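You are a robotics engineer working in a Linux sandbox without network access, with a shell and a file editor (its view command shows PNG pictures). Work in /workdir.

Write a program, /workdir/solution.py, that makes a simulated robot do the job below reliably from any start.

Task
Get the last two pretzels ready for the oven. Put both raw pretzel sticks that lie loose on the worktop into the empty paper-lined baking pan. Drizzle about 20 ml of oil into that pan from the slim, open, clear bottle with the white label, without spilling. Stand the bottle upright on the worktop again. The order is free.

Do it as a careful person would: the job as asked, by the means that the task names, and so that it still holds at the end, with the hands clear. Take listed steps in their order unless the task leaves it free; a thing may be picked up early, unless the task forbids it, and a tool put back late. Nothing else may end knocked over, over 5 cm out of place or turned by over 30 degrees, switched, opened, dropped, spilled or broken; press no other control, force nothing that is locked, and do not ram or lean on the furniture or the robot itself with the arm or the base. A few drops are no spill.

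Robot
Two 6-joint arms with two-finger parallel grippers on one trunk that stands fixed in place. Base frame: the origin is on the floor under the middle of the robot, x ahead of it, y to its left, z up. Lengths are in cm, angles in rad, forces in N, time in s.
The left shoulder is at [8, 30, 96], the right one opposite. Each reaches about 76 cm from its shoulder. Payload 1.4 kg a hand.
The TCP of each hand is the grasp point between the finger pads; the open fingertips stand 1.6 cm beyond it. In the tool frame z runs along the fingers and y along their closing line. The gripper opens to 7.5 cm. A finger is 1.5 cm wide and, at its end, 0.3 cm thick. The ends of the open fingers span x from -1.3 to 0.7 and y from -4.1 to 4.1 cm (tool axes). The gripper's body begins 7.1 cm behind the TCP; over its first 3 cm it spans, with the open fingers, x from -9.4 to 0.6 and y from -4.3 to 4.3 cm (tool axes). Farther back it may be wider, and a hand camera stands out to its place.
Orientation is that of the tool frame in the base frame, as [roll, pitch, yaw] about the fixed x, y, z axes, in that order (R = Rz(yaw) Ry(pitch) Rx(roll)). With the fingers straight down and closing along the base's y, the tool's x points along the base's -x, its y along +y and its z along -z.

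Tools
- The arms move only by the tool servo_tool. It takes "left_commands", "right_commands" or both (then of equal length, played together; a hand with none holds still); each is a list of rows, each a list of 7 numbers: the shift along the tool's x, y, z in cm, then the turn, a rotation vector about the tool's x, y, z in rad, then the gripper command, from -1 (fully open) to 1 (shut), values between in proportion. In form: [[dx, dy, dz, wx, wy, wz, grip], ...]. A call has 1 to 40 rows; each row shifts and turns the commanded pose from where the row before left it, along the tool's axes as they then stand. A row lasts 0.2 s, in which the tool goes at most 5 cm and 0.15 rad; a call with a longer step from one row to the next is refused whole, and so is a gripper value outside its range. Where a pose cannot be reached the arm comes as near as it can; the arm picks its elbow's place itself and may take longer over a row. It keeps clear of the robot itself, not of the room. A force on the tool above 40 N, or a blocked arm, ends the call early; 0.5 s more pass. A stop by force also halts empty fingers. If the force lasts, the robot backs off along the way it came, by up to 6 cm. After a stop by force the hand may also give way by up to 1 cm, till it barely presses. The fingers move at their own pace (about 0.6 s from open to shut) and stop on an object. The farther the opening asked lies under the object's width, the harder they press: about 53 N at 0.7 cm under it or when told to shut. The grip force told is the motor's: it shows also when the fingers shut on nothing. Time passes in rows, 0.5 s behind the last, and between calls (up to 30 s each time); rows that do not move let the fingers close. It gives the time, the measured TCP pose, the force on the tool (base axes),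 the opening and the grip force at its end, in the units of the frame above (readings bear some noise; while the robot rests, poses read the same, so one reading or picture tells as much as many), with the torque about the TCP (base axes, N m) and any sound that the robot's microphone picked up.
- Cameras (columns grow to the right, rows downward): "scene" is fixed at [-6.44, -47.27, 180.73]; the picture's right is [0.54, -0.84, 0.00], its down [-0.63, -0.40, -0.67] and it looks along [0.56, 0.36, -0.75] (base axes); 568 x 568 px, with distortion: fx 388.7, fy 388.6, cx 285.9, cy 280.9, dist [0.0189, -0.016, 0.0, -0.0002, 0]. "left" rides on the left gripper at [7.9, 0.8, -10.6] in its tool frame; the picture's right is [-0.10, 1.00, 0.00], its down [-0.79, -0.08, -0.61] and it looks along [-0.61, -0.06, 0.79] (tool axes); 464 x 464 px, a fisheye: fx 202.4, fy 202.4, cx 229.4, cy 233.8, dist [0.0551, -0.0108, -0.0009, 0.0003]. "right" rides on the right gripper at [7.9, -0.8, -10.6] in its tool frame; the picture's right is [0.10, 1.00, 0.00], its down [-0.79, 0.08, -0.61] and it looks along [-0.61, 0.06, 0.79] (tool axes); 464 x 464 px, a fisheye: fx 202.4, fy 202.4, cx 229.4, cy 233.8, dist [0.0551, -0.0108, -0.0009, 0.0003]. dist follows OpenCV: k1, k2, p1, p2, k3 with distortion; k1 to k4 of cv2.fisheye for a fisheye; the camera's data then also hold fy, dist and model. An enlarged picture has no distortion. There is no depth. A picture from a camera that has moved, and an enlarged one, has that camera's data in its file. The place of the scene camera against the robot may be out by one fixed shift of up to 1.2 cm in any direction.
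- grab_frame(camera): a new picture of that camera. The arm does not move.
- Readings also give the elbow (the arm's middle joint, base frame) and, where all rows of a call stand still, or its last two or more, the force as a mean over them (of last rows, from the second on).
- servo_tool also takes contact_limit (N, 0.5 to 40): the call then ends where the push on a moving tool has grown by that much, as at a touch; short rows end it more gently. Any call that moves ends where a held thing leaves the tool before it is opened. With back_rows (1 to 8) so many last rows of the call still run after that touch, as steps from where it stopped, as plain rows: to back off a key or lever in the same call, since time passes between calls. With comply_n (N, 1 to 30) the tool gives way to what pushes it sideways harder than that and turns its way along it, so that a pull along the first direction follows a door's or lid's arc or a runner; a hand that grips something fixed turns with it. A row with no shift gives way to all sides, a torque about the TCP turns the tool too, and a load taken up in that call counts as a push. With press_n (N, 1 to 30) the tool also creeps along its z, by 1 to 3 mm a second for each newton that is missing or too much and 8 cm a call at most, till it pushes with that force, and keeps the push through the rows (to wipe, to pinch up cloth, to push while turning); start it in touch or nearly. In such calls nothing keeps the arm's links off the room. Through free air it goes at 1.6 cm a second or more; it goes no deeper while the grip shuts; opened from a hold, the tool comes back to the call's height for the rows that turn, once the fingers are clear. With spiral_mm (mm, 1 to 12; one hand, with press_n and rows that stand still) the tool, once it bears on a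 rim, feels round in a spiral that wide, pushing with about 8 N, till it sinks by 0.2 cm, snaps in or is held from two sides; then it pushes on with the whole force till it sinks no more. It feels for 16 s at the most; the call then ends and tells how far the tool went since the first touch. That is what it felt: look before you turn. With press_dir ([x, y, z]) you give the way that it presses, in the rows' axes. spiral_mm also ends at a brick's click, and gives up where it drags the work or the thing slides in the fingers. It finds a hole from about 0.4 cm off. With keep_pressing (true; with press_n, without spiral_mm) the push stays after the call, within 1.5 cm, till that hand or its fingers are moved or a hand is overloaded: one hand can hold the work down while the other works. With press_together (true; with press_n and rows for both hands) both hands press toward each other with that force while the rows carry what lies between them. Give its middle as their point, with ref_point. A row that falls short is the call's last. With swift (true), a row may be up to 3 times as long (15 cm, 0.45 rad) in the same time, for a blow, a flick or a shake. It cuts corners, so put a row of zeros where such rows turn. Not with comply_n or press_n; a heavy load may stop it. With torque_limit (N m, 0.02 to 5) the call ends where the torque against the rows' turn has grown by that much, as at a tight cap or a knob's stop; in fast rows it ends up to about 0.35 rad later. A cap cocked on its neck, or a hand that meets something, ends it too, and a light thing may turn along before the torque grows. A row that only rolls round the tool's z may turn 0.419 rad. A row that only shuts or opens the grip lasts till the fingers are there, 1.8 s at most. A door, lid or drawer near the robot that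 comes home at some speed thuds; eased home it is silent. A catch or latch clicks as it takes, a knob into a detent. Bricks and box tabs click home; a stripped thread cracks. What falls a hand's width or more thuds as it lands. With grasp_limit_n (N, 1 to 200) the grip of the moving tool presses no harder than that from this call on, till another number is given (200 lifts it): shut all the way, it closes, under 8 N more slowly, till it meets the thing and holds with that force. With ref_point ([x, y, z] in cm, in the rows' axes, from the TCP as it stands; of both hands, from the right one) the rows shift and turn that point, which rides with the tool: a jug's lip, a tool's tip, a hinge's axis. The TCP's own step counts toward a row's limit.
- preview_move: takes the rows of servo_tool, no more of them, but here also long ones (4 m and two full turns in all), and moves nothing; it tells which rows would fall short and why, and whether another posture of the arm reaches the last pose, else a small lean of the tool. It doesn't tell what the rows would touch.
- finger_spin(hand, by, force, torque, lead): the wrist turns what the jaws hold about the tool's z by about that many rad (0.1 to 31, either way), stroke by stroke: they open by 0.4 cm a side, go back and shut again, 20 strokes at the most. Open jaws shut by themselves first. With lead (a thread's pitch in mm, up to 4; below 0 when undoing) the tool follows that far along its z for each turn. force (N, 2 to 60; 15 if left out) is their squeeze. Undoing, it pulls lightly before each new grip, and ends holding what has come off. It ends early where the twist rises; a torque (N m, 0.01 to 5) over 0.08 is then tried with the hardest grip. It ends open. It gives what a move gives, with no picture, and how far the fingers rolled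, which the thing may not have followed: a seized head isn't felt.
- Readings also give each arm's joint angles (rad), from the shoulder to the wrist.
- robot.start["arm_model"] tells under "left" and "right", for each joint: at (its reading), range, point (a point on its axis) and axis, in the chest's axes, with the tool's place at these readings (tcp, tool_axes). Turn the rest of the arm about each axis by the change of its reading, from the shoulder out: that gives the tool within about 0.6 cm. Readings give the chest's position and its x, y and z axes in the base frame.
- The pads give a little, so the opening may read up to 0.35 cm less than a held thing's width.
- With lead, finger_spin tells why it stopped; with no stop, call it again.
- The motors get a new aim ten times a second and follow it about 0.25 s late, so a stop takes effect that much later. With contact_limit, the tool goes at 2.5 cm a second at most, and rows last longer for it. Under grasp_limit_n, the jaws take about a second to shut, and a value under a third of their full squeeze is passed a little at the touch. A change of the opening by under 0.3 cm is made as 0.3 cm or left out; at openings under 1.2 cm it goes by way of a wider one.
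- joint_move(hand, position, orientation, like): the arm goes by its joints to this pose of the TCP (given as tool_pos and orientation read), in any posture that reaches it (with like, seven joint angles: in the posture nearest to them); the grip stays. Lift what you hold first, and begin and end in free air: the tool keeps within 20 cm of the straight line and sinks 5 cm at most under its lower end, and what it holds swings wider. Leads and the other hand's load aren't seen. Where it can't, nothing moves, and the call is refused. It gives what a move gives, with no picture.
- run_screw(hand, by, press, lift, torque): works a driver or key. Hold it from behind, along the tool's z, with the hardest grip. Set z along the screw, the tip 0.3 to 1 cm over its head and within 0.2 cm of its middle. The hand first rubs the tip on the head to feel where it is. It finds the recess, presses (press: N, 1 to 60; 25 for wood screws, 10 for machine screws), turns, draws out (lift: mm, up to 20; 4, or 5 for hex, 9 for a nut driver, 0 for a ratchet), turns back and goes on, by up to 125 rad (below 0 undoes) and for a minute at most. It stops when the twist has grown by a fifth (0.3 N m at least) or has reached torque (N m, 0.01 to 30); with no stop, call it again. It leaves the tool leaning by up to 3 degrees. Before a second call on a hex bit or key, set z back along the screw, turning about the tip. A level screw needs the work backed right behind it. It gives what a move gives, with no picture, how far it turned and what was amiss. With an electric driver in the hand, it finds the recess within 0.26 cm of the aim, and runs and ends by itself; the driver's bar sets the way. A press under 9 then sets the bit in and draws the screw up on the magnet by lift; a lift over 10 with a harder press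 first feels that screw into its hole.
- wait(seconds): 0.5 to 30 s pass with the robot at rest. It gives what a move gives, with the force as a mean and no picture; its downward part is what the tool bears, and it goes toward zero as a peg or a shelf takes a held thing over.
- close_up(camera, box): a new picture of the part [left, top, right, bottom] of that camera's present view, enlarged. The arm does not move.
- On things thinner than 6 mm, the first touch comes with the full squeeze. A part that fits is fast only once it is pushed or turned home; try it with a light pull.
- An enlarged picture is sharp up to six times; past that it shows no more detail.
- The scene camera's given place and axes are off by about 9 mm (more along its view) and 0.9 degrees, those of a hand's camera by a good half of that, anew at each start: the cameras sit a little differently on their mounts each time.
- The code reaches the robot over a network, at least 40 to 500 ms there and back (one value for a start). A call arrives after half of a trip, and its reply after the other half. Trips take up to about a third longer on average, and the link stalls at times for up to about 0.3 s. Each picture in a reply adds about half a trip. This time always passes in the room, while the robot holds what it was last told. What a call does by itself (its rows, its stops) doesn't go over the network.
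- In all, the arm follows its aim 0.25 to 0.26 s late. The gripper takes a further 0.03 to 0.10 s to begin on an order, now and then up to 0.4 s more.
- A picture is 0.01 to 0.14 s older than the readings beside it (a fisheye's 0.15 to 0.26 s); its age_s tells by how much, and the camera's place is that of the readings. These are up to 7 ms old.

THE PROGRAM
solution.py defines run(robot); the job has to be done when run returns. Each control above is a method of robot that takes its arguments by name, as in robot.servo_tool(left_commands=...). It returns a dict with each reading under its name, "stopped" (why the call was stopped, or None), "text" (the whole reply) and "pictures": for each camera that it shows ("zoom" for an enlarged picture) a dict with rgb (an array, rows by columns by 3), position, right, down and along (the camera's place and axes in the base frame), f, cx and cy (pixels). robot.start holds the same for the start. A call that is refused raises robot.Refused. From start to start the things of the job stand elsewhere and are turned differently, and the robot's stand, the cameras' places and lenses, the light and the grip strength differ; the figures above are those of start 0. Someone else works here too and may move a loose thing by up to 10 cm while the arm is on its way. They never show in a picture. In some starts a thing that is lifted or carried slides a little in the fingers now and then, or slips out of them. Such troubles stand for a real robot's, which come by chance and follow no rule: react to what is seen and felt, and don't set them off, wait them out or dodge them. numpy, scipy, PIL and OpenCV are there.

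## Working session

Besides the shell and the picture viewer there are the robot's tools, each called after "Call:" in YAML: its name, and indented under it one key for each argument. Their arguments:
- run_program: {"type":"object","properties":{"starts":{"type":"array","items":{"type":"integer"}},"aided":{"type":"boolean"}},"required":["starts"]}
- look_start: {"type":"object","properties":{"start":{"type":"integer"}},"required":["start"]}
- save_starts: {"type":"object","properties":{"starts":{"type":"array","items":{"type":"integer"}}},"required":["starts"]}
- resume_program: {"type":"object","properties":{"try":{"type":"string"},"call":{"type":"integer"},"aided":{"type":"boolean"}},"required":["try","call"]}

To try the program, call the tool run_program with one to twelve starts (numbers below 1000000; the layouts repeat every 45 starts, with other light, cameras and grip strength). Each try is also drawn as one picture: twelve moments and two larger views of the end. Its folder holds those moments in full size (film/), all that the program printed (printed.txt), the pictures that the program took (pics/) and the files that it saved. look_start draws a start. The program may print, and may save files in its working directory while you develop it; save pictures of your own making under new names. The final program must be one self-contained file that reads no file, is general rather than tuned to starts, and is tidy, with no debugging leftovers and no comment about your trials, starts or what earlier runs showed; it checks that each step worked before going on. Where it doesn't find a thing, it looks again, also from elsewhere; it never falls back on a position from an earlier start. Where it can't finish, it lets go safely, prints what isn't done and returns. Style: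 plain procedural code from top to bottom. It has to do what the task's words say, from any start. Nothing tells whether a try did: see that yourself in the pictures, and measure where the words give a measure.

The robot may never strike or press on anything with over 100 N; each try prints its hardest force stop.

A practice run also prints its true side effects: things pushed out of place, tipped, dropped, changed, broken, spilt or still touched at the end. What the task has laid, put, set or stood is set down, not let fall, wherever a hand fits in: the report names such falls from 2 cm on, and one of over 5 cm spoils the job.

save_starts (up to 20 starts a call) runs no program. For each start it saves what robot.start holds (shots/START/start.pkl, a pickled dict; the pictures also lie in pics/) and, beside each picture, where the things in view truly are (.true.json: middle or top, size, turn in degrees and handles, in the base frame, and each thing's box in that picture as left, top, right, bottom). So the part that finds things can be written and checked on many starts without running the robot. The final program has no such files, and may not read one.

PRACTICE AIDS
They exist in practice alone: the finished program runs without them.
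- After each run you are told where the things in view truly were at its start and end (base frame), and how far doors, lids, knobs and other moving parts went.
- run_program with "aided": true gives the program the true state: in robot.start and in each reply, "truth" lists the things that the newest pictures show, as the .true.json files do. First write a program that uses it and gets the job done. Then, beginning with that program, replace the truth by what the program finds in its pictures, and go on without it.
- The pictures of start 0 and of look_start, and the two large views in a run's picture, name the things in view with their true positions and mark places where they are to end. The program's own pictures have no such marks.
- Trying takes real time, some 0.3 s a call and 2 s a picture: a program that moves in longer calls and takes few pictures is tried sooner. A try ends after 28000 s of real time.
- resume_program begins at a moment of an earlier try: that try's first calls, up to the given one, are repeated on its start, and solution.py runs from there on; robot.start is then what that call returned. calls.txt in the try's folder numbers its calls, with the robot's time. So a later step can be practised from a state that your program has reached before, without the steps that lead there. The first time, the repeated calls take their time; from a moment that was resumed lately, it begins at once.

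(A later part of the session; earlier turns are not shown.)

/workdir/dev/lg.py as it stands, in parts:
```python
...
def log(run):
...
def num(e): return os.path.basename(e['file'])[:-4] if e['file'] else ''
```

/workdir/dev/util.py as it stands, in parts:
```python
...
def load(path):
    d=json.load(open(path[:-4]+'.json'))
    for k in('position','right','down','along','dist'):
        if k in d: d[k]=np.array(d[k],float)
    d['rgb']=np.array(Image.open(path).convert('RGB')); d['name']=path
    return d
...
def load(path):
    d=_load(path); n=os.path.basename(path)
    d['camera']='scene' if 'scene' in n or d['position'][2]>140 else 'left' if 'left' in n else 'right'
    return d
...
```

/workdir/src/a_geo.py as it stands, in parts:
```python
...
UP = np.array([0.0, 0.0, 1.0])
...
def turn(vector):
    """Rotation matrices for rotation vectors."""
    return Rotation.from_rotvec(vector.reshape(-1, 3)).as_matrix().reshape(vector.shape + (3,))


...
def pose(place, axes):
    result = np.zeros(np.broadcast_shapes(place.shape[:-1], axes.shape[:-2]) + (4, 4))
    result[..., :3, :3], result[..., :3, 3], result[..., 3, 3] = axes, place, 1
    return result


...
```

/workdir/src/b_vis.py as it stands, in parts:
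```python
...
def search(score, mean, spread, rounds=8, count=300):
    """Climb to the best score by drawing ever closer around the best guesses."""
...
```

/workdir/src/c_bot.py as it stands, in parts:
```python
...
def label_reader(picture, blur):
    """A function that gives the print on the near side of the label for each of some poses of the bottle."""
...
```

```bash
cd /workdir; cat src/c_bot.py src/e_move.py
```

```text
# ---------------------------------------------------------------- finding the bottle

def above_fingers(picture, points):
    """Whether points lie in the part of a picture that the camera's own gripper leaves free."""
    if picture["camera"] == "scene":
        return np.ones(points.shape[:-1], bool)
    ray = points - picture["position"]
    return ray @ picture["down"] < -0.12 * (ray @ picture["along"])


def oily(step):
    """How much a step in log colour is like the one from oil to a pale surface, which gains most in blue."""
    return np.minimum(step[..., 2], 4 * (step[..., 2] - step[..., :2].max(-1)))


def bottle_match(picture, colours, foot, axis, gap, weights):
    """How well bottles match; the weights are for the label's lower and upper edge, the sides and the oily foot."""
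    toward = picture["position"] - foot
    lost = ((foot[:, 2] - WORKTOP) / (1 + 0.06 * length(toward))) ** 2
    toward = toward - along(dot(toward, axis), axis)
    bulge = 1 / np.sqrt(1 - np.minimum(BOTTLE_RADIUS / length(toward), 0.7) ** 2)
    front = unit(toward)
    side = np.cross(axis, front)

    def at(ahead, aside, height, scale=1.0):
        ahead, aside, height = np.broadcast_arrays(ahead, aside, height)
        points = (foot[:, None] + along(ahead, front[:, None]) + along(aside, along(scale, side)[:, None])
                  + along(height, axis[:, None]))
        values, seen = sample(picture, colours, points)
        return values, seen & above_fingers(picture, points)

    def match(step, seen):
        return (np.tanh(step) * seen).sum(1) / np.maximum(seen.sum(1), seen.shape[1] / 2)

    def across_ring(radius, height, gap):
        ring = radius * heading(np.linspace(-1.15, 1.15, 15))
        (upper, seen), (lower, _) = (at(ring[:, 0], ring[:, 1], height + s) for s in (gap, -gap))
        return upper - lower, seen

    sign, height = combinations([-1.0, 1.0], np.linspace(0.9, 10.0, 20))
    (inner, _), (outer, seen_side) = (at(0.0, sign * (BOTTLE_RADIUS + s), height, bulge) for s in (-gap, gap))
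    flank = inner - outer
    if gap < 0.25:
        inner, outer = (at(0.0, sign * (BOTTLE_RADIUS + 3 * s), height, bulge)[0] for s in (-gap, gap))
        flank = 1.5 * flank - 0.5 * (inner - outer)
    low, seen_low = across_ring(BOTTLE_RADIUS, LABEL_LOW, gap)
    high, seen_high = across_ring(BOTTLE_RADIUS, LABEL_HIGH, gap)
    base, seen_base = across_ring(BORE[0], BORE_AT[0], gap + 0.1)
    sign, height = combinations([-1.0, 1.0], np.linspace(0.7, 1.4, 4))
    (band, seen_band), (beside, _) = (at(ahead, sign * (BOTTLE_RADIUS + s), height, bulge)
                                      for ahead, s in ((1.0, -gap - 0.35), (0.0, gap + 0.1)))
    around, height = combinations(np.linspace(-0.9, 0.9, 5), np.linspace(LABEL_LOW + 0.8, LABEL_HIGH - 0.8, 6))
    label, seen_label = at(BOTTLE_RADIUS * np.cos(around), BOTTLE_RADIUS * np.sin(around), height)
    stain = np.ptp(label, axis=-1) / 0.3 + np.maximum(0, -0.7 - label.mean(-1)) / 0.5
    cues = [match(oily(low) / 0.4, seen_low),
            match(-high.mean(-1) / 0.15, seen_high),
            match((np.abs(flank).max(-1) + np.abs(flank[..., 0] - flank[..., 2])) / 0.2, seen_side),
            match(oily(np.hstack([-base, beside - band])) / 0.35, np.hstack([seen_base, seen_band]))]
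    return np.average(cues, axis=0, weights=weights) - 0.4 * match(stain ** 2, seen_label) - 0.02 * lost


def fit_bottle(picture, foot, axis, gaps, weights=(1, 0.7, 1.5, 1), lean=0.04):
    """Foot, axis and match of the bottle, searched ever more finely around a guess."""
    sight = foot + LABEL_LOW * axis - picture["position"]
    sight = unit(sight - BOTTLE_RADIUS * heading(bearing(sight)))
    side = unit(np.cross(axis, sight))
    shifts = np.array([sight, side, np.cross(sight, side)])
    leans = np.array([np.cross(side, axis), side])
    distance = length(foot - picture["position"])
    per_cm = picture["f"] / distance

    def placed(g):
        tilted = unit(axis + g[:, 3:] @ leans)
        return foot + g[:, :3] @ shifts + 2 * (axis - tilted), tilted

    def score(g):
        return bottle_match(picture, colours, *placed(g), gap, weights) - 0.004 * dot(g[:, 3:], g[:, 3:]) / lean ** 2

    guess, white = np.zeros(5), worktop_white(picture, log_colours(picture, 1.0))
    for gap in np.maximum(gaps, 1 / per_cm):
        colours = log_colours(picture, max(0.6, 0.5 * gap * per_cm), 0.2 * per_cm) - white
        guess, match = search(score, guess, [0.35 * gap * distance, 1.5 * gap, 1.2 * gap, lean, lean / 2], 7, 200)
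    foot, axis = placed(guess[None])
    return foot[0], axis[0], match


def bottle_hints(picture, near):
    """Up to three places where a white label seems to stand over a band of oil."""
    eye = picture["position"]
    image = log_colours(picture, 1.0)
    colours = image - worktop_white(picture, image)
    if near is None:
        grid = ground_grid(WORKTOP, 0.7).reshape(1, -1, 3)
        grid = grid[:, within_reach(grid[0], 8)]
    else:
        grid = np.column_stack(combinations(np.arange(-16, 16, 0.7), np.arange(-16, 16, 0.7), [0]))
        grid = near * [1, 1, 0] + grid[length(grid) < 16] + along(WORKTOP + np.arange(-2.4, 4, 1.2), UP)[:, None]
    front = along(BOTTLE_RADIUS, heading(bearing(eye - grid))) + UP
    (ground, _), (band, seen), (label, _) = (sample(picture, colours, grid + front + h * UP) for h in (-2.5, 0, 1.8))
    likely = np.minimum(oily(label - band), (ground - band)[..., 2] + 0.1)
    likely *= seen * (label.mean(-1) > -0.7) * (np.abs(yellow(label)) < 0.25) * (length((grid - eye)[..., :2]) > 11)
    best = np.argsort(-likely.ravel())[:900]
    grid, front = grid.reshape(-1, 3)[best], front.reshape(-1, 3)[best]
    feet = np.concatenate([eye + scale * (grid + front - eye) - front for scale in (0.72, 0.85, 1.0, 1.17)])
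    scores = bottle_match(picture, colours, feet, np.tile(UP, (len(feet), 1)), 0.6, (1, 1, 1, 1.3))
    scores *= np.tile(likely.ravel()[best] > 0.15, 4)
    hints = []
    while len(hints) < 3 and scores.max() > 0.25:
        hints.append(feet[scores.argmax()])
        scores[length(np.cross(feet - eye, unit(hints[-1] - eye))) < 4] = 0
    return hints


def find_bottles(picture, near=None):
    """Foot, axis and match of what looks like the upright bottle, the likeliest first."""
    guesses = bottle_hints(picture, near) + ([] if near is None else [near])
    found = [fit_bottle(picture, foot, UP, (0.5, 0.2, 0.08)) for foot in guesses]
    return sorted((fit for fit in found if fit[2] > 0.3 and abs(fit[0][2] - WORKTOP) < 14), key=lambda fit: -fit[2])


def label_reader(picture, blur):
    """A function that gives the print on the near side of the label for each of some poses of the bottle."""
    image = log_colours(picture, blur)[..., 2]
    detail = np.tanh((image - cv2.GaussianBlur(image, (0, 0), 3 * blur)) / 0.25)
    around, height = combinations(np.pi + np.linspace(-0.9, 0.9, 45), LABEL_LOW + np.linspace(-0.05, 3.3, 40))
    points = BOTTLE_RADIUS * heading(around) + along(height, UP)

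    def read(bottles):
        values = sample(picture, detail, carried(bottles, points))[0]
        return unit(values - values.mean(1, keepdims=True) + 1e-6)

    return read


def follow_label(picture, bottle, earlier):
    """The bottle's pose, put right if it has slid in the fingers since the earlier picture and pose; None if lost."""
    pivot, spread = pose(3.5 * UP, np.eye(3)), np.array([0.5, 0.5, 0.06, 0.1])

    def moved(g):
        slide = pose(np.insert(g[:, :2], 1, 0, axis=1), turn(np.insert(g[:, 2:], 0, 0, axis=1)))
        return bottle @ pivot @ slide @ np.linalg.inv(pivot)

    def likeness(blur):
        read, wanted = label_reader(picture, blur), label_reader(earlier[0], blur)(earlier[1][None])[0]
        return lambda g: read(moved(g)) @ wanted - 0.005 * dot(g / spread, g / spread)

    fine = likeness(1.2)
    if fine(np.zeros((1, 4)))[0] > 0.75:
        return bottle
    middling, found = likeness(3), []
    for blur in (4, 7, 11):
        guess, _ = search(likeness(blur), np.zeros(4), spread, 5, 300)
        guess, _ = search(middling, guess, 0.35 * spread, 5, 150)
        found.append(search(fine, guess, 0.1 * spread, 6, 120))
    guess, match = max(found, key=lambda fit: fit[1])
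    return moved(guess[None])[0] if match > 0.55 else None


def on_worktop(picture, foot):
    """The place on the worktop that has this point's bearing and distance from the camera."""
    eye = picture["position"]
    reach = np.sqrt(max(length(foot - eye) ** 2 - (eye[2] - WORKTOP) ** 2, 0))
    return np.append(eye[:2], WORKTOP) + reach * heading(bearing(foot - eye))


def mount_error(picture, gripper):
    """Where the fully open fingers appear against where they are, in tool axes, and the match."""
    image = log_colours(picture, 0.7)
    s = np.linspace(0, 1, 8)[:, None]
    inner = (1 - s) * [-1.3, 3.75, 0.4] + s * [-3.6, 3.75, -2.6]
    outer = (1 - s) * [0.65, 4.84, -2.1] + s * [0.65, 5.85, -4.4]
    tip = (1 - s[::2]) * [0.65, 4.25, 0.0] + s[::2] * [0.65, 4.7, -1.7]
    edge = np.concatenate([inner, outer, tip])
    outward = np.array([[0, -1, 0]] * 8 + [[0, 1, 0]] * 12)
    edge, outward = (np.concatenate([a, a * [1, -1, 1]]) for a in (edge, outward))

    def score(shift, gap):
        beside, finger = (sample(picture, image, carried(gripper, edge + shift[:, None] + d * outward))[0]
                          for d in (gap, -gap))
        return np.tanh((beside - finger).max(-1) / 0.5).mean(1) - 0.01 * dot(shift, shift)

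    shift, _ = search(lambda g: score(g, 0.25), np.zeros(3), [0.5] * 3, 5, 200)
    return search(lambda g: score(g, 0.08), shift, [0.2] * 3, 5, 200)


# ---------------------------------------------------------------- gauging the oil

def volume_below(tilt, level):
    """What the tilted bottle holds below a level, which is counted from the middle of its foot."""
    height = np.linspace(BORE_AT[0], BOTTLE_HEIGHT, 300)
    radius = np.interp(height, BORE_AT, BORE)
    depth = np.clip((level - height * np.cos(tilt)) / (radius * np.sin(tilt)), -1, 1)
    return float((radius ** 2 * (np.arccos(-depth) + depth * np.sqrt(1 - depth ** 2))).mean() * np.ptp(height))


def shore(axis, up, level, height, side):
    """Points where the oil's surface meets the wall, at a height of the bottle and on one side of it."""
    upright = up @ axis
    across = up - upright * axis
    above = (level - height * upright) / length(across)
    half = np.sqrt(np.maximum(np.interp(height, BORE_AT, BORE) ** 2 - above ** 2, 0))
    return along(height, axis) + along(above, unit(across)) + along(side * half, np.cross(axis, unit(across)))


def oil_level(picture, foot, axis, up):
    """The level over the foot at which a pale line or a step parts the surface from the amber oil; and the match."""
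    image = log_colours(picture, 0.7)
    tint = yellow(image) - np.median(yellow(image)[image[..., 2] > np.percentile(image[..., 2], 70)])
    layers = np.dstack([image[..., 2] - tint, tint, image[..., 0] - image[..., 1], image[..., 0]])
    near = np.sign((picture["position"] - foot) @ np.cross(axis, up))
    level, slope = combinations(np.arange(-1.2, 2.3, 0.0125), np.arange(-0.06, 0.061, 0.02))
    height = np.linspace(0.4, 1.65, 26)
    line = level[:, None] + slope[:, None] * (height - 1)
    above, on, below, deep = (sample(picture, layers, foot + shore(axis, up, line + d, height, near))[0]
                              for d in (0.06, 0, -0.06, -0.25))
    pale = np.tanh(np.maximum(0, on - np.maximum(above, below))[..., 0] / 0.15)
    redder = np.tanh((below - above)[..., 2] / 0.1)
    step = np.tanh(np.abs(below - above)[..., 3] / 0.2)
    amber = np.clip(np.maximum(below, deep)[..., 1] / 0.25, 0, 1)
    scores = ((pale + redder + step) * amber).sum(1) / np.maximum(amber.sum(1), 0.65 * len(height)) / 3
    weights = np.exp((scores - scores.max()) / 0.03) * (np.abs(level - level[scores.argmax()]) < 0.1)
    return np.average(level, weights=weights), scores.max()


def brim_tilt(volume):
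    """The tilt at which this much oil just reaches the lip."""
    tilts = np.arange(104, 84, -0.5) * DEG
    kept = [volume_below(tilt, BOTTLE_HEIGHT * np.cos(tilt) - BORE[-1] * np.sin(tilt)) for tilt in tilts]
    return np.interp(volume, kept, tilts)


def guess_flows(volume, poured, count=2000):
    """Guesses of the tilt at which the flow sets in, of how fast it grows, and of the gauge's zero."""
    random = np.random.default_rng(0)
    return SimpleNamespace(random=random, rise=(brim_tilt(volume - 20) - brim_tilt(volume)) / 20,
                           onset=brim_tilt(volume) + (0.1 + 0.9 * random.standard_t(4, count)) * DEG,
                           gain=1.4 * random.lognormal(0, 0.5, count), zero=random.normal(poured, 0.7, count),
                           poured=np.full(count, float(poured)))


def portion(flows, tilts):
    """What runs over the lip in the time of one portion, for each guess."""
    amount = 0.0
    for _ in range(15):
        head = np.maximum(0, tilts - flows.onset - flows.rise * amount) / DEG
        amount = amount + np.minimum(flows.gain * head ** 2.2 * PORTION_TIME / 15, 8 * head)
    return amount


def next_tilt(flows):
    """The steepest tilt that is unlikely to give much more than half of the oil that is missing."""
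    shaky = flows.random.normal(0, TILT_NOISE, len(flows.onset))
    tilts = np.minimum(np.median(flows.onset) + np.arange(-2, 3, 0.1) * DEG, MOST_TILT)
    most = np.percentile(portion(flows, tilts[:, None] + shaky), 90, axis=1)
    return tilts[np.searchsorted(most[1:], (OIL_WANTED - flows.poured.mean()) / 2 + 1.5)]


def note_portion(flows, tilt, gone):
    """Count a portion in, and keep the guesses that agree with what the gauge finds gone, if it was read."""
    count = len(flows.onset)
    amount = portion(flows, flows.random.normal(tilt, TILT_NOISE, count))
    flows.poured = flows.poured + amount
    flows.onset = flows.onset + flows.rise * amount + flows.random.normal(0, 0.6 * TILT_NOISE, count)
    if gone is not None:
        weights = (1 + ((flows.poured - flows.zero - gone) / 2.5) ** 2) ** -3.5
        kept = flows.random.choice(count, count, p=weights / weights.sum())
        flows.onset, flows.gain, flows.zero, flows.poured = (
            each[kept] for each in (flows.onset, flows.gain, flows.zero, flows.poured))
# ---------------------------------------------------------------- moving and looking

def order(job, control, **arguments):
    reply = getattr(job.robot, control)(**arguments)
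    if "left_tool_pos" in reply:
        job.reading = reply
    return reply


def tool(job, hand):
    axes = Rotation.from_euler("xyz", job.reading[hand + "_orientation"]).as_matrix()
    return pose(np.array(job.reading[hand + "_tool_pos"], float), axes)


def is_at(job, hand, goal):
    now = tool(job, hand)
    return length(now[:3, 3] - goal[:3, 3]) < 3 and length(turn_between(now, goal)) < 0.2


def follow(job, paths, **options):
    """Lead the hands through their poses, one a row, and say whether they got to the end."""
    paths = {hand: kept_bent(hand, np.array(path)) for hand, path in paths.items()}
    paths = {hand: [tool(job, hand), *straight(tool(job, hand), path[0]), *path[1:]] for hand, path in paths.items()}
    count = max(len(path) for path in paths.values()) - 1
    paths = {hand: path + path[-1:] * (count + 1 - len(path)) for hand, path in paths.items()}
    for first in range(0, count, 40):
        rows = {}
        for hand, path in paths.items():
            grip = 1 - 2 * job.opening[hand] / FULL_OPENING
            rows[hand + "_commands"] = [np.hstack([(b - a)[:3, 3] @ a[:3, :3], turn_between(a, b), grip]).tolist()
                                        for a, b in zip(path[first:first + 40], path[first + 1:])]
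        try:
            stopped = order(job, "servo_tool", **rows, **options)["stopped"]
        except job.robot.Refused:
            return False
        if stopped or not all(is_at(job, hand, path[min(first + 40, count)]) for hand, path in paths.items()):
            return False
    return True


def lost_bottle(job):
    """Whether a hand that is to hold the bottle has shut on something else, or on nothing."""
    shut = [hand for hand in SIDE if job.opening[hand] == 0]
    return any(abs(job.reading[hand + "_opening"] - 2 * BOTTLE_RADIUS) > 0.7 for hand in shut)


def persist(job, paths):
    """Follow paths(), taking them up anew where an arm only fell short or the held thing shifted."""
    for _ in range(3):
        if follow(job, paths()):
            return True
        if lost_bottle(job) or job.reading["stopped"] and "left the tool" not in job.reading["stopped"]:
            break
    return False


def glide(job, hand, goal, step=3.0):
    return persist(job, lambda: {hand: straight(tool(job, hand), goal, step)})


def travel(job, goals):
    """Bring the hands to their goals by clear routes."""
    return persist(job, lambda: {hand: plan_route(hand, tool(job, hand), goal, job.pan, job.bottle)
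                                 for hand, goal in goals.items()})


def set_opening(job, hand, opening, rows=1, **options):
    job.opening[hand] = opening
    return follow(job, {hand: [tool(job, hand)] * rows}, **options)


def touch_down(job, hand, force, rows, direction):
    """Sink until the hand, or what it holds, bears lightly on what is under it."""
    now = tool(job, hand)
    follow(job, {hand: [now] * rows}, press_n=force, press_dir=(unit(direction) @ now[:3, :3]).tolist())


def rise(job):
    """Both hands go straight up, clear of the worktop's edge, and on to a lookout."""
    paths = {}
    for hand in SIDE:
        now = tool(job, hand)
        azimuth = bearing(now[:3, 3] - arm_base(hand))
        up = pose(np.append(now[:2, 3], max(now[2, 3], WORKTOP + 13)), pointing(azimuth, 70 * DEG))
        paths[hand] = np.concatenate([straight(now, up), swung(hand, up, lookout(hand, azimuth))])
    follow(job, paths)


def facing(hand, place, offset=0.0, inward=45 * DEG):
    """The lookout toward the place, turned by the offset, and not too far toward the other arm."""
    toward = SIDE[hand] * (bearing(place - arm_base(hand)) + offset)
    return lookout(hand, SIDE[hand] * np.clip(toward, -inward, 55 * DEG))


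def facing_pan(job, hand, offset, inward=45 * DEG):
    place = np.array([60, 15 * SIDE[hand], WORKTOP]) if job.pan is None else job.pan[:3, 3]
    return facing(hand, place, offset, inward)


def other(hand):
    return "left" if hand == "right" else "right"


def make_room(job, hand):
    """The other arm keeps out of the way, and watches the pan."""
    travel(job, {other(hand): facing_pan(job, other(hand), -SIDE[hand] * 25 * DEG, 20 * DEG)})


def look(job, camera, box=None):
    """A new picture, or an enlarged part of the view, with the camera's place corrected for its mount."""
    if box is None:
        picture = order(job, "grab_frame", camera=camera)["pictures"][camera]
    else:
        picture = order(job, "close_up", camera=camera, box=box)["pictures"]["zoom"]
    shift = job.mount.get(camera, np.zeros(3))
    if camera in SIDE:
        shift = tool(job, camera)[:3, :3] @ shift
    return dict(picture, camera=camera, position=picture["position"] - shift)


def box_around(picture, point, radius):
    size = len(picture["rgb"])
    half = np.clip(radius * picture["f"] / length(point - picture["position"]), size / 12, size / 3)
    middle = np.clip(project(picture, point)[0], [half, half + size / 15], size - half)
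    return np.concatenate([middle - half, middle + half]).astype(int).tolist()
```

```bash
cd /workdir; cat src/d_plan.py; cat mk.sh; cat dev/wrap.py; cat dev/lg.py | head -60
```

```text
# ---------------------------------------------------------------- planning

def pinch(place, angle, lean, cant):
    """The tool astride a stick, fingertips on the worktop: leaning along the stick, canted across it."""
    axes = turn(along(cant, heading(angle))) @ pointing(angle, np.pi / 2 - lean)
    tips = np.array([[x, y, 1.6] for x in (-0.8, 0.7) for y in (-2.0, 2.0)])
    height = WORKTOP - (axes[..., 2, :] @ tips.T).min(-1)
    middle = place * [1, 1, 0] + PINCH_AHEAD * heading(angle) + STICK_MIDDLE * UP
    return pose(middle + along((height - STICK_MIDDLE) / axes[..., 2, 2], axes[..., 2]), axes)


def ahead_of(poses):
    return unit(np.cross(poses[..., :3, 1], UP))


def lean_of(poses):
    return np.arcsin(dot(poses[..., :3, 2], ahead_of(poses)))


def laying(low, share=0.0):
    """The tool's arc down to this pose, about the stick's longer end, which lands first and mustn't shove the paper."""
    flat = 9 * DEG
    slope = flat + 63 * DEG * (1 - share)
    arc = along(np.cos(slope) - np.cos(flat), ahead_of(low)) + along(np.sin(slope) - np.sin(flat), UP)
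    return shifted(low, LONG_END * arc)


def stick_points(middle, angle):
    return middle[..., None, :] + along(np.linspace(-STICK_HALF, STICK_HALF, 7), heading(angle)[..., None, :])


def rim_gap(pan, points):
    return (PAN_FLOOR_HALF - np.abs(in_pan_axes(pan, points))).min(-1)


def stick_gap(points, sticks):
    gaps = np.full(points.shape[:-1], 30.0)
    for stick in sticks:
        gaps = np.minimum(gaps, length((points[..., None, :] - stick.points)[..., :2]).min(-1))
    return gaps


def strain(hand, poses):
    """A cost for canted fingers and for a nearly straight elbow, with which the arm is least exact."""
    return (poses[..., 2, 1] / 0.25) ** 2 + 3 * np.maximum(0, 0.9 - joints(hand, poses)[..., 2])


def backed(poses, height):
    """The tool lifted within the plane midway between its fingers."""
    up = UP - poses[2, 1] * poses[:3, 1]
    return shifted(poses, height * up / up[2])


def raised(hand, low, pan, bottle, height=HOVER_HEIGHT):
    """The pose lifted to the height, the fingers swung outward as little as the arm needs."""
    hinge = np.cross(heading(bearing(low[:3, 3] - arm_base(hand))), UP)
    options = pose(np.append(low[:2, 3], height), turn(along(np.arange(0, 55, 3) * DEG, hinge)) @ low[:3, :3])
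    bend = np.minimum(joints(hand, options)[:, 2], LEAST_BEND + 0.12)
    return options[np.where(fits(hand, options, pan, bottle), bend, 0).argmax()]


def workable(hand, low, pan, bottle):
    """Whether the arm reaches these poses and can lift the tool straight off them."""
    return fits(hand, low, pan, bottle) & fits(hand, shifted(low, 4 * UP), slack=0.07)


def pinches(hand, stick, pan, bottle):
    """The poses in which the hand can take the stick."""
    flip, lean, cant = combinations([0, np.pi], np.arange(-24, 49, 6) * DEG, np.arange(-36, 37, 3) * DEG)
    poses = pinch(stick.middle, stick.angle + flip, lean, cant)
    return poses[workable(hand, poses, pan, bottle)]


def berths(pan, laid):
    """Places for a stick in the pan, with a cost for lying askew, near the rim or near laid sticks."""
    u, v, yaw = combinations(np.arange(-12, 12.1, 1.5), np.arange(-7.5, 7.6, 1.5), np.arange(0, 180, 15) * DEG)
    middle, angle = carried(pan, np.column_stack([u, v, 0 * u])), yaw + bearing(pan[:3, 0])
    points = stick_points(middle, angle)
    rim = rim_gap(pan, points).min(-1)
    cost = (0.6 * np.maximum(0, 4.5 - rim) ** 2 + crowding(stick_gap(points, laid).min(-1))
            + 0.3 * np.abs(np.sin(2 * yaw)))
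    room = (rim > 1.8) & (cost < 10)
    return middle[room], angle[room], cost[room]


def crowding(gap):
    return 0.5 * np.maximum(0, 8 - gap) ** 2 + 100 * (gap < 4)


def transfers(hand, takes, places, pan, bottle):
    """For each place in the pan: the least cost, and the poses for taking a stick and laying it there."""
    middle, angle, cost = places
    flip, dip = combinations([0, np.pi], np.arange(86, 35, -5) * DEG)
    angle = angle[:, None] + flip
    fingers = pointing(bearing(middle - arm_base(hand))[:, None], dip)[..., 2]
    lean = np.arcsin(dot(fingers, heading(angle)))
    cant = np.arctan2(dot(fingers, heading(angle + np.pi / 2)), -fingers[..., 2])
    lays = pinch(middle[:, None], angle, lean, cant)
    good = workable(hand, shifted(lays, STICK_DROP * UP), pan, bottle) & (np.abs(cant) < 38 * DEG)
    good &= fits(hand, laying(lays), pan, bottle, 0.07)
    if not good.any() or not len(takes):
        return np.full(len(middle), np.inf), lays[:, 0], lays[:, 0]
    slant = np.abs(lean[good][:, None] - lean_of(takes))
    twist = np.abs(joints(hand, lays[good])[:, None, 5] - joints(hand, takes)[:, 5])
    pairs = strain(hand, takes) + 0.6 * strain(hand, lays[good])[:, None] + (slant / (13 * DEG)) ** 2 + 0.6 * twist
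    total, take = np.full(good.shape, np.inf), np.zeros(good.shape, int)
    total[good], take[good] = pairs.min(1), pairs.argmin(1)
    best = np.arange(len(middle)), total.argmin(1)
    return cost + total[best], takes[take[best]], lays[best]


def plan_sticks(loose, laid, pan, bottle):
    """The hand for the first loose stick, and the place to keep free for the second; or None."""
    places = berths(pan, laid)
    costs = [np.array([transfers(hand, pinches(hand, stick, pan, bottle), places, pan, bottle)[0] for hand in SIDE])
             for stick in loose]
    if not np.isfinite(costs[0]).any():
        return None
    first, kept = costs[0].min(0).argmin(), []
    if len(loose) > 1 and np.isfinite(costs[1]).any():
        points = stick_points(*places[:2])
        gaps = np.array([length(points[:, :, None] - each).min((1, 2)) for each in points])
        total = costs[0].min(0)[:, None] + costs[1].min(0) + crowding(gaps)
        first, second = np.unravel_index(total.argmin(), total.shape)
        kept = [SimpleNamespace(points=points[second])]
    return list(SIDE)[costs[0][:, first].argmin()], kept


def plan_transfer(hand, takes, others, pan, bottle):
    """The best of these poses for taking a stick, and the pose for laying it down; or None."""
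    cost, take, lay = transfers(hand, takes, berths(pan, others), pan, bottle)
    return (take[cost.argmin()], lay[cost.argmin()]) if np.isfinite(cost).any() else None


def side_grasp(foot, azimuth, dip):
    """The tool around the label, so high that its camera sees the band of oil from just above."""
    return pose(foot + along(3.9 + 7.9 * np.cos(dip) - 10.6 * np.sin(dip), UP), pointing(azimuth, dip))


def stood_off(grasp, back):
    """The tool drawn back level from the bottle, and raised once the fingers are clear of it."""
    back = np.asarray(back, float)
    return shifted(grasp, along(-back, heading(bearing(grasp[:3, 2]))) + along(0.7 * np.maximum(0, back - 6), UP))


def lifted(hand, grasp, height):
    """The tool lifted, and drawn back as far as it takes to keep the elbow bent."""
    options = shifted(grasp, height * (UP - along(np.linspace(0, 0.7, 8), heading(bearing(grasp[:3, 2])))))
    return options[np.append(joints(hand, options)[:-1, 2] > 0.85, True).argmax()]


def pouring(spout, tilt):
    """Poses of the bottle, tilted toward the spout's spot and just clear of the pan."""
    toward = heading(spout.azimuth + spout.side * 70 * DEG)
    sine, cosine = np.sin(tilt), np.cos(tilt)
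    foot = spout.spot - along(BOTTLE_HEIGHT * sine + 12 * cosine ** 2, toward)
    foot[..., 2] = spout.spot[2] + BOTTLE_LIFT + BOTTLE_RADIUS * sine - np.minimum(0, 17 * cosine)
    return pose(foot, turn(along(tilt, np.cross(UP, toward))) @ turn(spout.azimuth * UP))


def plan_spout(hand, held, pan, laid, sides=(-1, 1)):
    """Where and from which side to pour with the bottle held so in the hand, or None."""
    u, v = combinations(np.arange(-8, 8.1, 2), np.arange(-4, 4.1, 2))
    spots = carried(pan, np.column_stack([u, v, 0 * u]))
    merit = (np.minimum(rim_gap(pan, spots), 10.5) + 0.5 * np.minimum(stick_gap(spots, laid), 6)
             - 0.02 * length(spots - arm_base(hand)))
    tilts = np.append(np.array([0, 25, 50, 70, 90]) * DEG, MOST_TILT)
    for side, least_bend in zip(*combinations(np.array(sides) * SIDE[hand], [0.9, 0.0])):
        for spot in spots[np.argsort(-merit)]:
            for skew in np.array([-12, -22, -2, -32, 8, 18]) * DEG:
                spout = SimpleNamespace(spot=spot, side=side, azimuth=bearing(spot - arm_base(hand)) + side * skew)
                way = pouring(spout, tilts) @ np.linalg.inv(held)
                if fits(hand, way, pan, slack=0.13).all() and joints(hand, way)[:, 2].min() > least_bend:
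                    return spout
    return None


def plan_side_grasp(foot, pan, laid):
    """Hand, azimuth and dip for taking the bottle so that it can be poured from, or None."""
    choices = []
    for hand in SIDE:
        for skew, dip in zip(*combinations(np.arange(-50, 51, 10) * DEG, np.arange(20, 4, -5) * DEG)):
            azimuth = bearing(foot - arm_base(hand)) + skew
            grasp = side_grasp(foot, azimuth, dip)
            way = np.concatenate([stood_off(grasp, [-0.5, 3, 6, 9, STAND_OFF]), [lifted(hand, grasp, BOTTLE_LIFT)]])
            if fits(hand, way, pan).all():
                near_pan = max(0, 11 + rim_gap(pan, carried(way[:3], [[7.9, 0, -10.6]])).max())
                cost = abs(skew) / 0.26 - dip / 0.09 + length(foot - arm_base(hand)) / 10 + near_pan / 2
                choices.append((cost + 3 * strain(hand, way[0]), hand, azimuth, dip))
    for _, hand, azimuth, dip in sorted(choices):
        if plan_spout(hand, np.linalg.inv(side_grasp(foot, azimuth, dip)) @ pose(foot, turn(azimuth * UP)), pan, laid):
            return hand, azimuth, dip
    return None


def plan_route(hand, start, goal, pan, bottle):
    """Rows from start to goal: direct if that is clear, else drawn in and raised on the way."""
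    first, last = (lookout(hand, bearing(p[:3, 3] - arm_base(hand))) for p in (start, goal))
    for stops in ([], [last], [first], [first, last]):
        stops = [start] + stops + [goal]
        path = np.concatenate([swung(hand, a, b) for a, b in zip(stops, stops[1:])])
        between = (length(path[:, :3, 3] - start[:3, 3]) > 3) & (length(path[:, :3, 3] - goal[:3, 3]) > 3)
        clear = fits(hand, path, pan, bottle, 0.0) & (path[:, 2, 3] > min(start[2, 3], goal[2, 3]) - 1.5)
        if clear[between].all():
            break
    return path


#!/bin/bash
cd /workdir
if [ "$1" = final ]; then cat src/*.py > solution.py; else cat src/*.py dev/wrap.py $1 > solution.py; fi
python3 -m py_compile solution.py && wc -l solution.py


# ---- development log
import pickle as _pickle, sys as _sys, time as _time, traceback as _tb
_LOG = []
def _plain(v):
    if isinstance(v, dict): return {k: _plain(x) for k, x in v.items() if k not in ('rgb', 'robot', 'reading', 'arm_model')}
    if isinstance(v, SimpleNamespace): return SimpleNamespace(**_plain(vars(v)))
    if isinstance(v, (list, tuple)): return [_plain(x) for x in v]
    if isinstance(v, np.ndarray): return v.copy()
    if callable(v): return None
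    return v
def _trace(name):
    f = globals()[name]
    def g(*a, **k):
        callers = [x.name for x in _tb.extract_stack()[:-1] if x.name not in ('g', '<listcomp>', '<genexpr>', '<lambda>')][-4:]
        t = _time.process_time()
        r = f(*a, **k)
        _LOG.append(dict(f=name, by=callers, a=_plain(a[1:] if name == 'order' else a), k=_plain(k), r=_plain(r), cpu=_time.process_time() - t))
        return r
    globals()[name] = g
for _n in ('order look find_pan find_dough find_bottles fit_bottle mount_error oil_level plumb_line follow_label find_vertical check_pan oil_gone first_gauges survey line_up pick_stick feel_worktop carry_stick put_down '
           'move_stick take_bottle close_in track_bottle read_gauge tilt_bottle pour_portion drizzle stand_bottle sight_bottle plan_sticks plan_transfer plan_side_grasp face_bottle watch_pan settle_pan loose_sticks').split():
    if _n in globals(): _trace(_n)
_run = run
def run(robot):
    t = _time.time()
    _LOG.append(dict(f='start', by=[], a=[], k={}, r=_plain(robot.start), cpu=0))
    try: _run(robot)
    except Exception: print(_tb.format_exc()[-700:])
    finally:
        _pickle.dump(_LOG, open('log.pkl', 'wb')); print('real %.0f s' % (_time.time() - t))
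import sys; sys.path.insert(0,'/workdir/dev')
from util import *
exec(parts('a','b','c','d','e','f','g','h'))
np.set_printoptions(precision=1,suppress=True,linewidth=200)
def log(run):
    L=pickle.load(open(glob.glob(f'/workdir/runs/{run}/log.pkl')[0],'rb'))
    files=sorted(f for f in glob.glob(f'/workdir/runs/{run}/pics/*.png') if not os.path.basename(f).startswith('000'))
    i=0; reading=L[0]['r']; truth=[]; pic=None; n=0; known={}
    for e in L:
        if e['f']=='order':
            n+=1; r=e['r']
            if 'left_tool_pos' in r: reading=r
            if r.get('pictures'): pic=files[i] if i<len(files) else None; i+=1; truth=r.get('truth',[])
        e.update(reading=reading,truth=truth,file=pic,n=n,t=reading['time_s'])
        key=lambda p:(p['camera'],tuple(np.round(p['along'],5)),p['f'],p['cx'])
        if e['f']=='start': known[key(dict(e['r']['pictures']['scene'],camera='scene'))]=(f'/workdir/runs/{run}/pics/000_scene.png',e['r'].get('truth',[]))
        if e['f']=='look': known[key(e['r'])]=(pic,truth)
        for x in e['a']:
            if isinstance(x,dict) and 'camera' in x: e['file'],e['truth']=known[key(x)]; e['pic']=x
    return L
def pic_of(e):
    p=dict(e['r'] if e['f']=='look' else e['pic']); p['rgb']=load(e['file'])['rgb']; p['name']=e['file']; return p
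def tr(e,name): return [t for t in e['truth'] if t['name']==name]
def tool_of(e,hand): return tool(SimpleNamespace(reading=e['reading']),hand)
def stick_angle(t):
    k=np.array(t['corners'])[:,:2]; return bearing(np.linalg.svd(k-k.mean(0))[2][0])
def num(e): return os.path.basename(e['file'])[:-4] if e['file'] else ''
```

```bash
cd /workdir/dev; cat q2.py; python3 q2.py 030_start97 85 105 right 2>&1 | cut -c1-200 | head -40; python3 - <<'E' 2>&1 | cut -c1-220 | head -40
from lg import *
for run in ('030_start97','030_start108'):
    L=log(run)
    for e in L:
        if e['f'] in('follow_label',):
            print(run,e['n'],num(e),e['r'] is None, e['a'][0]['camera'])
E
```

```text
from lg import *
L=log(sys.argv[1]); lo,hi=int(sys.argv[2]),int(sys.argv[3]); hand=sys.argv[4]
for e in L:
    if e['f']=='order' and lo<=e['n']<=hi and 'left_tool_pos' in e['r'] and e['a'][0] not in('grab_frame','close_up'):
        k,r=e['k'],e['r']; T=tool_of(e,hand)
        B=[t for t in r.get('truth',[]) if t['name']=='oil bottle']
        print(e['n'],e['t'],[b for b in e['by'] if b not in('follow','persist')][-2:],len(k.get(hand+'_commands',[])),T[:3,3]-[0,0,WORKTOP],'az%.0f dip%.0f'%(bearing(T[:3,2])/DEG,-np.arcsin(T[2,2])/DEG),'elb %.2f'%r[hand+'_joint angles'][3],'o%.2f f%.0f'%(r[hand+'_opening'],r[hand+'_gripper_force']),r[hand+'_wrist_force'],B and (B[0]['centre'],B[0].get('tilt')),(r['stopped'] or '')[:60])
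85 148.7 ['close_in', 'glide'] 1 [ 48.6 -56.1   7.9] az-22 dip21 elb 2.05 o7.48 f0 [-4.1, 2.0, -1.4] ([50.8, -56.9, 102.1], 0) 
88 152.5 ['close_in', 'glide'] 2 [ 50.2 -56.4   8. ] az-22 dip21 elb 1.99 o7.48 f0 [-5.2, 2.9, -1.1] ([50.8, -56.9, 102.1], 0) 
89 153.4 ['close_in', 'glide'] 1 [ 50.9 -56.9   8.5] az-22 dip20 elb 1.95 o7.48 f0 [-4.0, 2.5, 0.5] ([50.8, -56.9, 102.1], 0) 
90 155.9 ['take_bottle', 'set_opening'] 6 [ 51.  -56.9   8.5] az-22 dip20 elb 1.95 o6.05 f27 [-2.7, 2.4, -0.2] ([50.8, -56.8, 102.2], 0) 
93 158.5 ['carry_bottle', 'glide'] 3 [ 50.9 -56.8  11.7] az-22 dip24 elb 1.79 o6.13 f1 [-0.3, -0.1, -5.4] ([50.6, -56.7, 102.5], 3) 
95 162.2 ['carry_bottle', 'glide'] 2 [ 50.9 -56.8  14.1] az-22 dip20 elb 1.79 o6.10 f31 [6.2, -4.2, 0.8] ([51.1, -56.9, 104.6], 3) 
97 165.8 ['carry_bottle', 'glide'] 2 [ 50.9 -57.   12.5] az-22 dip18 elb 1.87 o6.10 f30 [0.2, -0.1, 2.9] ([51.1, -57.0, 103.2], 5) 
99 169.4 ['carry_bottle', 'glide'] 2 [ 51.5 -57.2  11.6] az-22 dip16 elb 1.92 o6.10 f30 [-5.4, 3.4, 1.9] ([51.8, -57.3, 102.4], 7) 
101 175.5 ['stand_bottle', 'touch_down'] 10 [ 51.7 -57.4  11.6] az-22 dip15 elb 1.93 o6.10 f30 [-0.7, 0.8, 4.5] ([52.0, -57.4, 102.4], 8) 
102 176.6 ['let_go', 'set_opening'] 1 [ 51.6 -57.3  10.8] az-22 dip16 elb 1.93 o7.51 f0 [-0.6, -1.0, 2.4] ([53.4, -58.1, 102.1], 0) 
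103 177.9 ['back_away', 'glide'] 3 [ 49.5 -56.5  10.8] az-22 dip18 elb 1.99 o7.51 f0 [3.0, -2.2, 0.1] ([53.4, -58.1, 102.1], 0) 
104 179.4 ['back_away', 'glide'] 4 [ 46.  -54.9  12.1] az-22 dip17 elb 2.12 o7.51 f0 [5.7, -4.2, 0.5] ([53.4, -58.1, 102.1], 0) 
105 181.4 ['back_away', 'glide'] 6 [ 40.4 -53.   16.9] az-22 dip16 elb 2.17 o7.51 f0 [4.6, -3.0, 1.1] ([53.4, -58.1, 102.1], 0) 
030_start97 94 115_zoom True right
030_start97 96 117_zoom True right
030_start97 98 120_zoom True right
030_start97 100 122_zoom True right
030_start97 136 162_zoom False right
030_start97 138 165_zoom False right
030_start97 142 169_zoom False right
030_start97 144 171_zoom False right
030_start97 146 173_zoom False right
030_start108 181 212_zoom True right
030_start108 183 214_zoom True right
030_start108 185 216_zoom True right
030_start108 228 261_zoom False right
030_start108 230 264_zoom False right
030_start108 236 270_zoom False right
030_start108 238 272_zoom False right
030_start108 240 274_zoom False right
```

```bash
cd /workdir/dev; ls ../runs/030_start97/pics | grep -E '^1(1[0-9]|2[0-3]).*png' | tr '\n' ' '; python3 m1.py 4 030_start97:113,115,117,120 030_start108:209,212,214,216 2>&1 | tail -3; cat m1.py
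```

```text
112_right.png 113_zoom.png 115_zoom.png 117_zoom.png 120_zoom.png 122_zoom.png from util import *
import sys
ims=[]
for spec in sys.argv[2:]:
    run,ns=spec.split(':')
    for n in ns.split(','):
        f=glob.glob(f'/workdir/runs/{run}/pics/{n}_*.png')[0]; im=np.array(Image.open(f).convert('RGB'))
        im=cv2.resize(im,(464,464),interpolation=cv2.INTER_AREA); cv2.putText(im,run[9:]+' '+os.path.basename(f)[:-4],(5,20),0,.6,(255,0,255),2); ims.append(im)
put(ims,int(sys.argv[1]))
```

View /tmp/m.png

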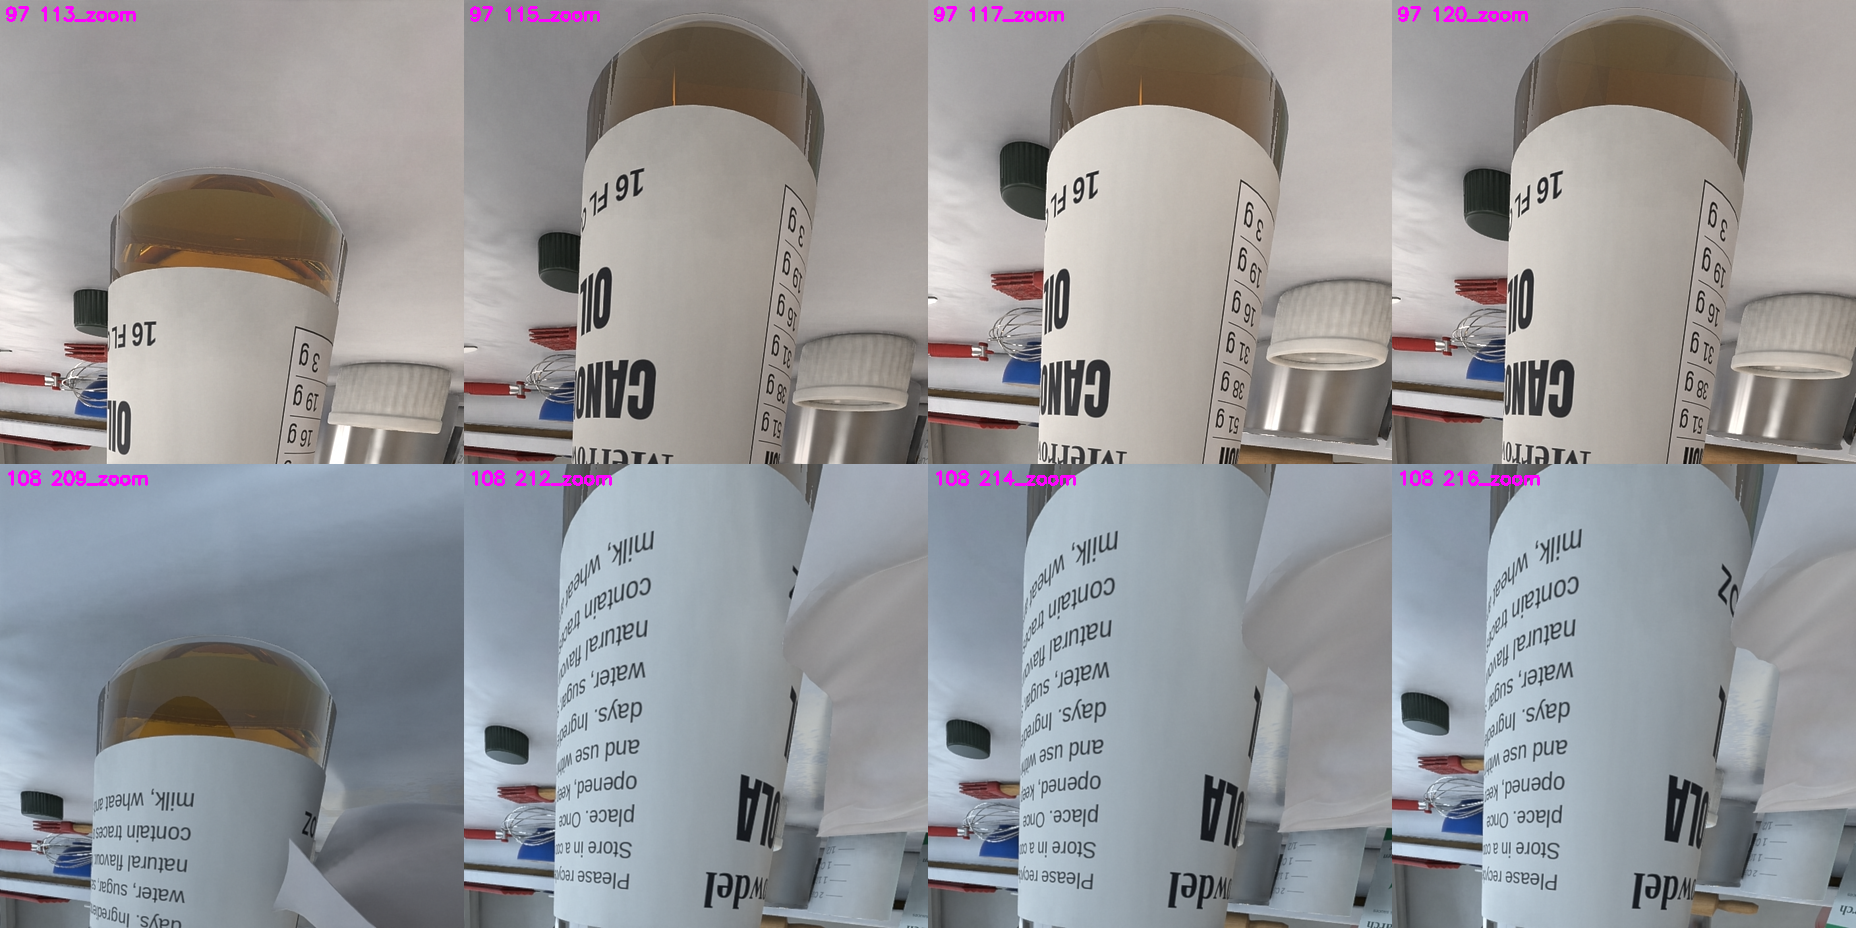

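```bash
cd /workdir/dev; cat > w1.py <<'E'
from lg import *
import time
def follow2(picture, bottle, earlier):
    pivot, spread = pose(3.5 * UP, np.eye(3)), np.array([0.5, 0.5, 0.06, 0.1])
    def moved(g):
        slide = pose(np.insert(g[:, :2], 1, 0, axis=1), turn(np.insert(g[:, 2:], 0, 0, axis=1)))
        return bottle @ pivot @ slide @ np.linalg.inv(pivot)
    def likeness(blur):
        read, wanted = label_reader(picture, blur), label_reader(earlier[0], blur)(earlier[1][None])[0]
        return lambda g: read(moved(g)) @ wanted - 0.005 * (g / spread) ** 2 @ [1, 0.1, 1, 1]
    fine = likeness(1.2)
    if fine(np.zeros((1, 4)))[0] > 0.75:
        return None
    middling, found = likeness(3), []
    for blur, drop in ((4,0), (7,0), (11,0), (7,1.3),(7,2.6),(7,3.9),(7,5.2)):
        guess, _ = search(likeness(blur), [0,-drop,0,0], spread, 5, 300)
        guess, _ = search(middling, guess, 0.35 * spread, 5, 150)
        found.append(search(fine, guess, 0.1 * spread, 6, 120))
    return found
np.set_printoptions(precision=2)
for run in sorted(glob.glob('/workdir/runs/'+sys.argv[1])):
    run=os.path.basename(run)
    try: L=log(run)
    except Exception as x: continue
    files={}
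    key=lambda p:(p['camera'],tuple(np.round(p['along'],5)),p['f'],p['cx'])
    for e in L:
        if e['f']=='look': files[key(e['r'])]=e['file']
        if e['f']=='follow_label':
            p,b,(p0,b0)=e['a']
            if e['r'] is not None and np.allclose(e['r'],b): continue
            p=dict(p,rgb=load(files[key(p)])['rgb']); p0=dict(p0,rgb=load(files[key(p0)])['rgb'])
            t=time.process_time(); f=follow2(p,b,(p0,b0))
            if f is None: continue
            g,m=max(f,key=lambda x:x[1])
            old=None if e['r'] is None else (np.linalg.inv(b)@e['r'])[:3,3]
            print(run,e['n'],'old',old,'new',g,'%.2f'%m,' '.join('%.1f:%.2f'%(x[0][1],x[1]) for x in f),'%.1fs'%(time.process_time()-t),flush=True)
E
python3 w1.py '030_*' 2>&1 | cut -c1-220 | head -40; ls ../runs | cut -c1-3 | uniq -c | tr '\n' ' '
```

```text
030_start108 181 old None new [ 0.65 -4.8   0.06  0.23] 0.32 -0.2:0.16 -0.2:0.16 -0.2:0.16 -0.2:0.16 -2.1:0.19 -3.2:0.22 -4.8:0.32 7.6s
030_start108 183 old None new [ 0.44 -4.57  0.03  0.19] 0.39 -0.2:0.16 -0.2:0.16 -0.2:0.16 -0.2:0.16 -2.1:0.19 -4.1:0.14 -4.6:0.39 7.4s
030_start108 185 old None new [ 0.26 -4.44  0.01  0.19] 0.38 -0.2:0.16 -0.3:0.16 -0.2:0.16 -0.3:0.16 -2.1:0.20 -4.5:0.38 -4.4:0.38 8.0s
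030_start97 94 old None new [ 0.36 -2.69 -0.1  -0.11] 0.79 -0.9:0.19 -1.1:0.26 -1.1:0.31 -2.7:0.79 -2.7:0.79 -2.7:0.78 -4.2:0.04 7.2s
030_start97 96 old None new [ 0.56 -2.91 -0.04 -0.03] 0.91 -1.1:0.22 -1.1:0.22 -2.9:0.90 -2.9:0.91 -2.9:0.91 -2.9:0.91 -4.5:0.07 7.1s
030_start97 98 old None new [ 0.56 -2.91 -0.04 -0.03] 0.91 -1.1:0.22 -2.9:0.87 -2.9:0.90 -2.9:0.90 -2.9:0.91 -2.9:0.91 -3.0:0.80 7.2s
030_start97 100 old None new [ 0.52 -2.9  -0.04 -0.04] 0.88 -1.1:0.22 -2.3:0.44 -2.1:0.37 -2.9:0.88 -2.9:0.88 -2.9:0.88 -4.4:0.07 7.6s
030_start97 138 old [-0.07 -0.   -0.03] new [-0.12 -0.03 -0.02 -0.08] 0.98 -0.0:0.98 -0.0:0.98 -0.0:0.97 -0.1:0.97 -2.5:0.03 -2.6:0.04 -4.3:0.02 8.5s
      1 004       1 005       1 006       1 007       4 008       1 009       6 010      10 011      12 012       1 013       1 014      11 015      12 016      12 017      12 018       1 019       1 020       1 021      12 022       1 023       1 024       1 025       1 026       1 027       1 028       1 029      12 030 
```

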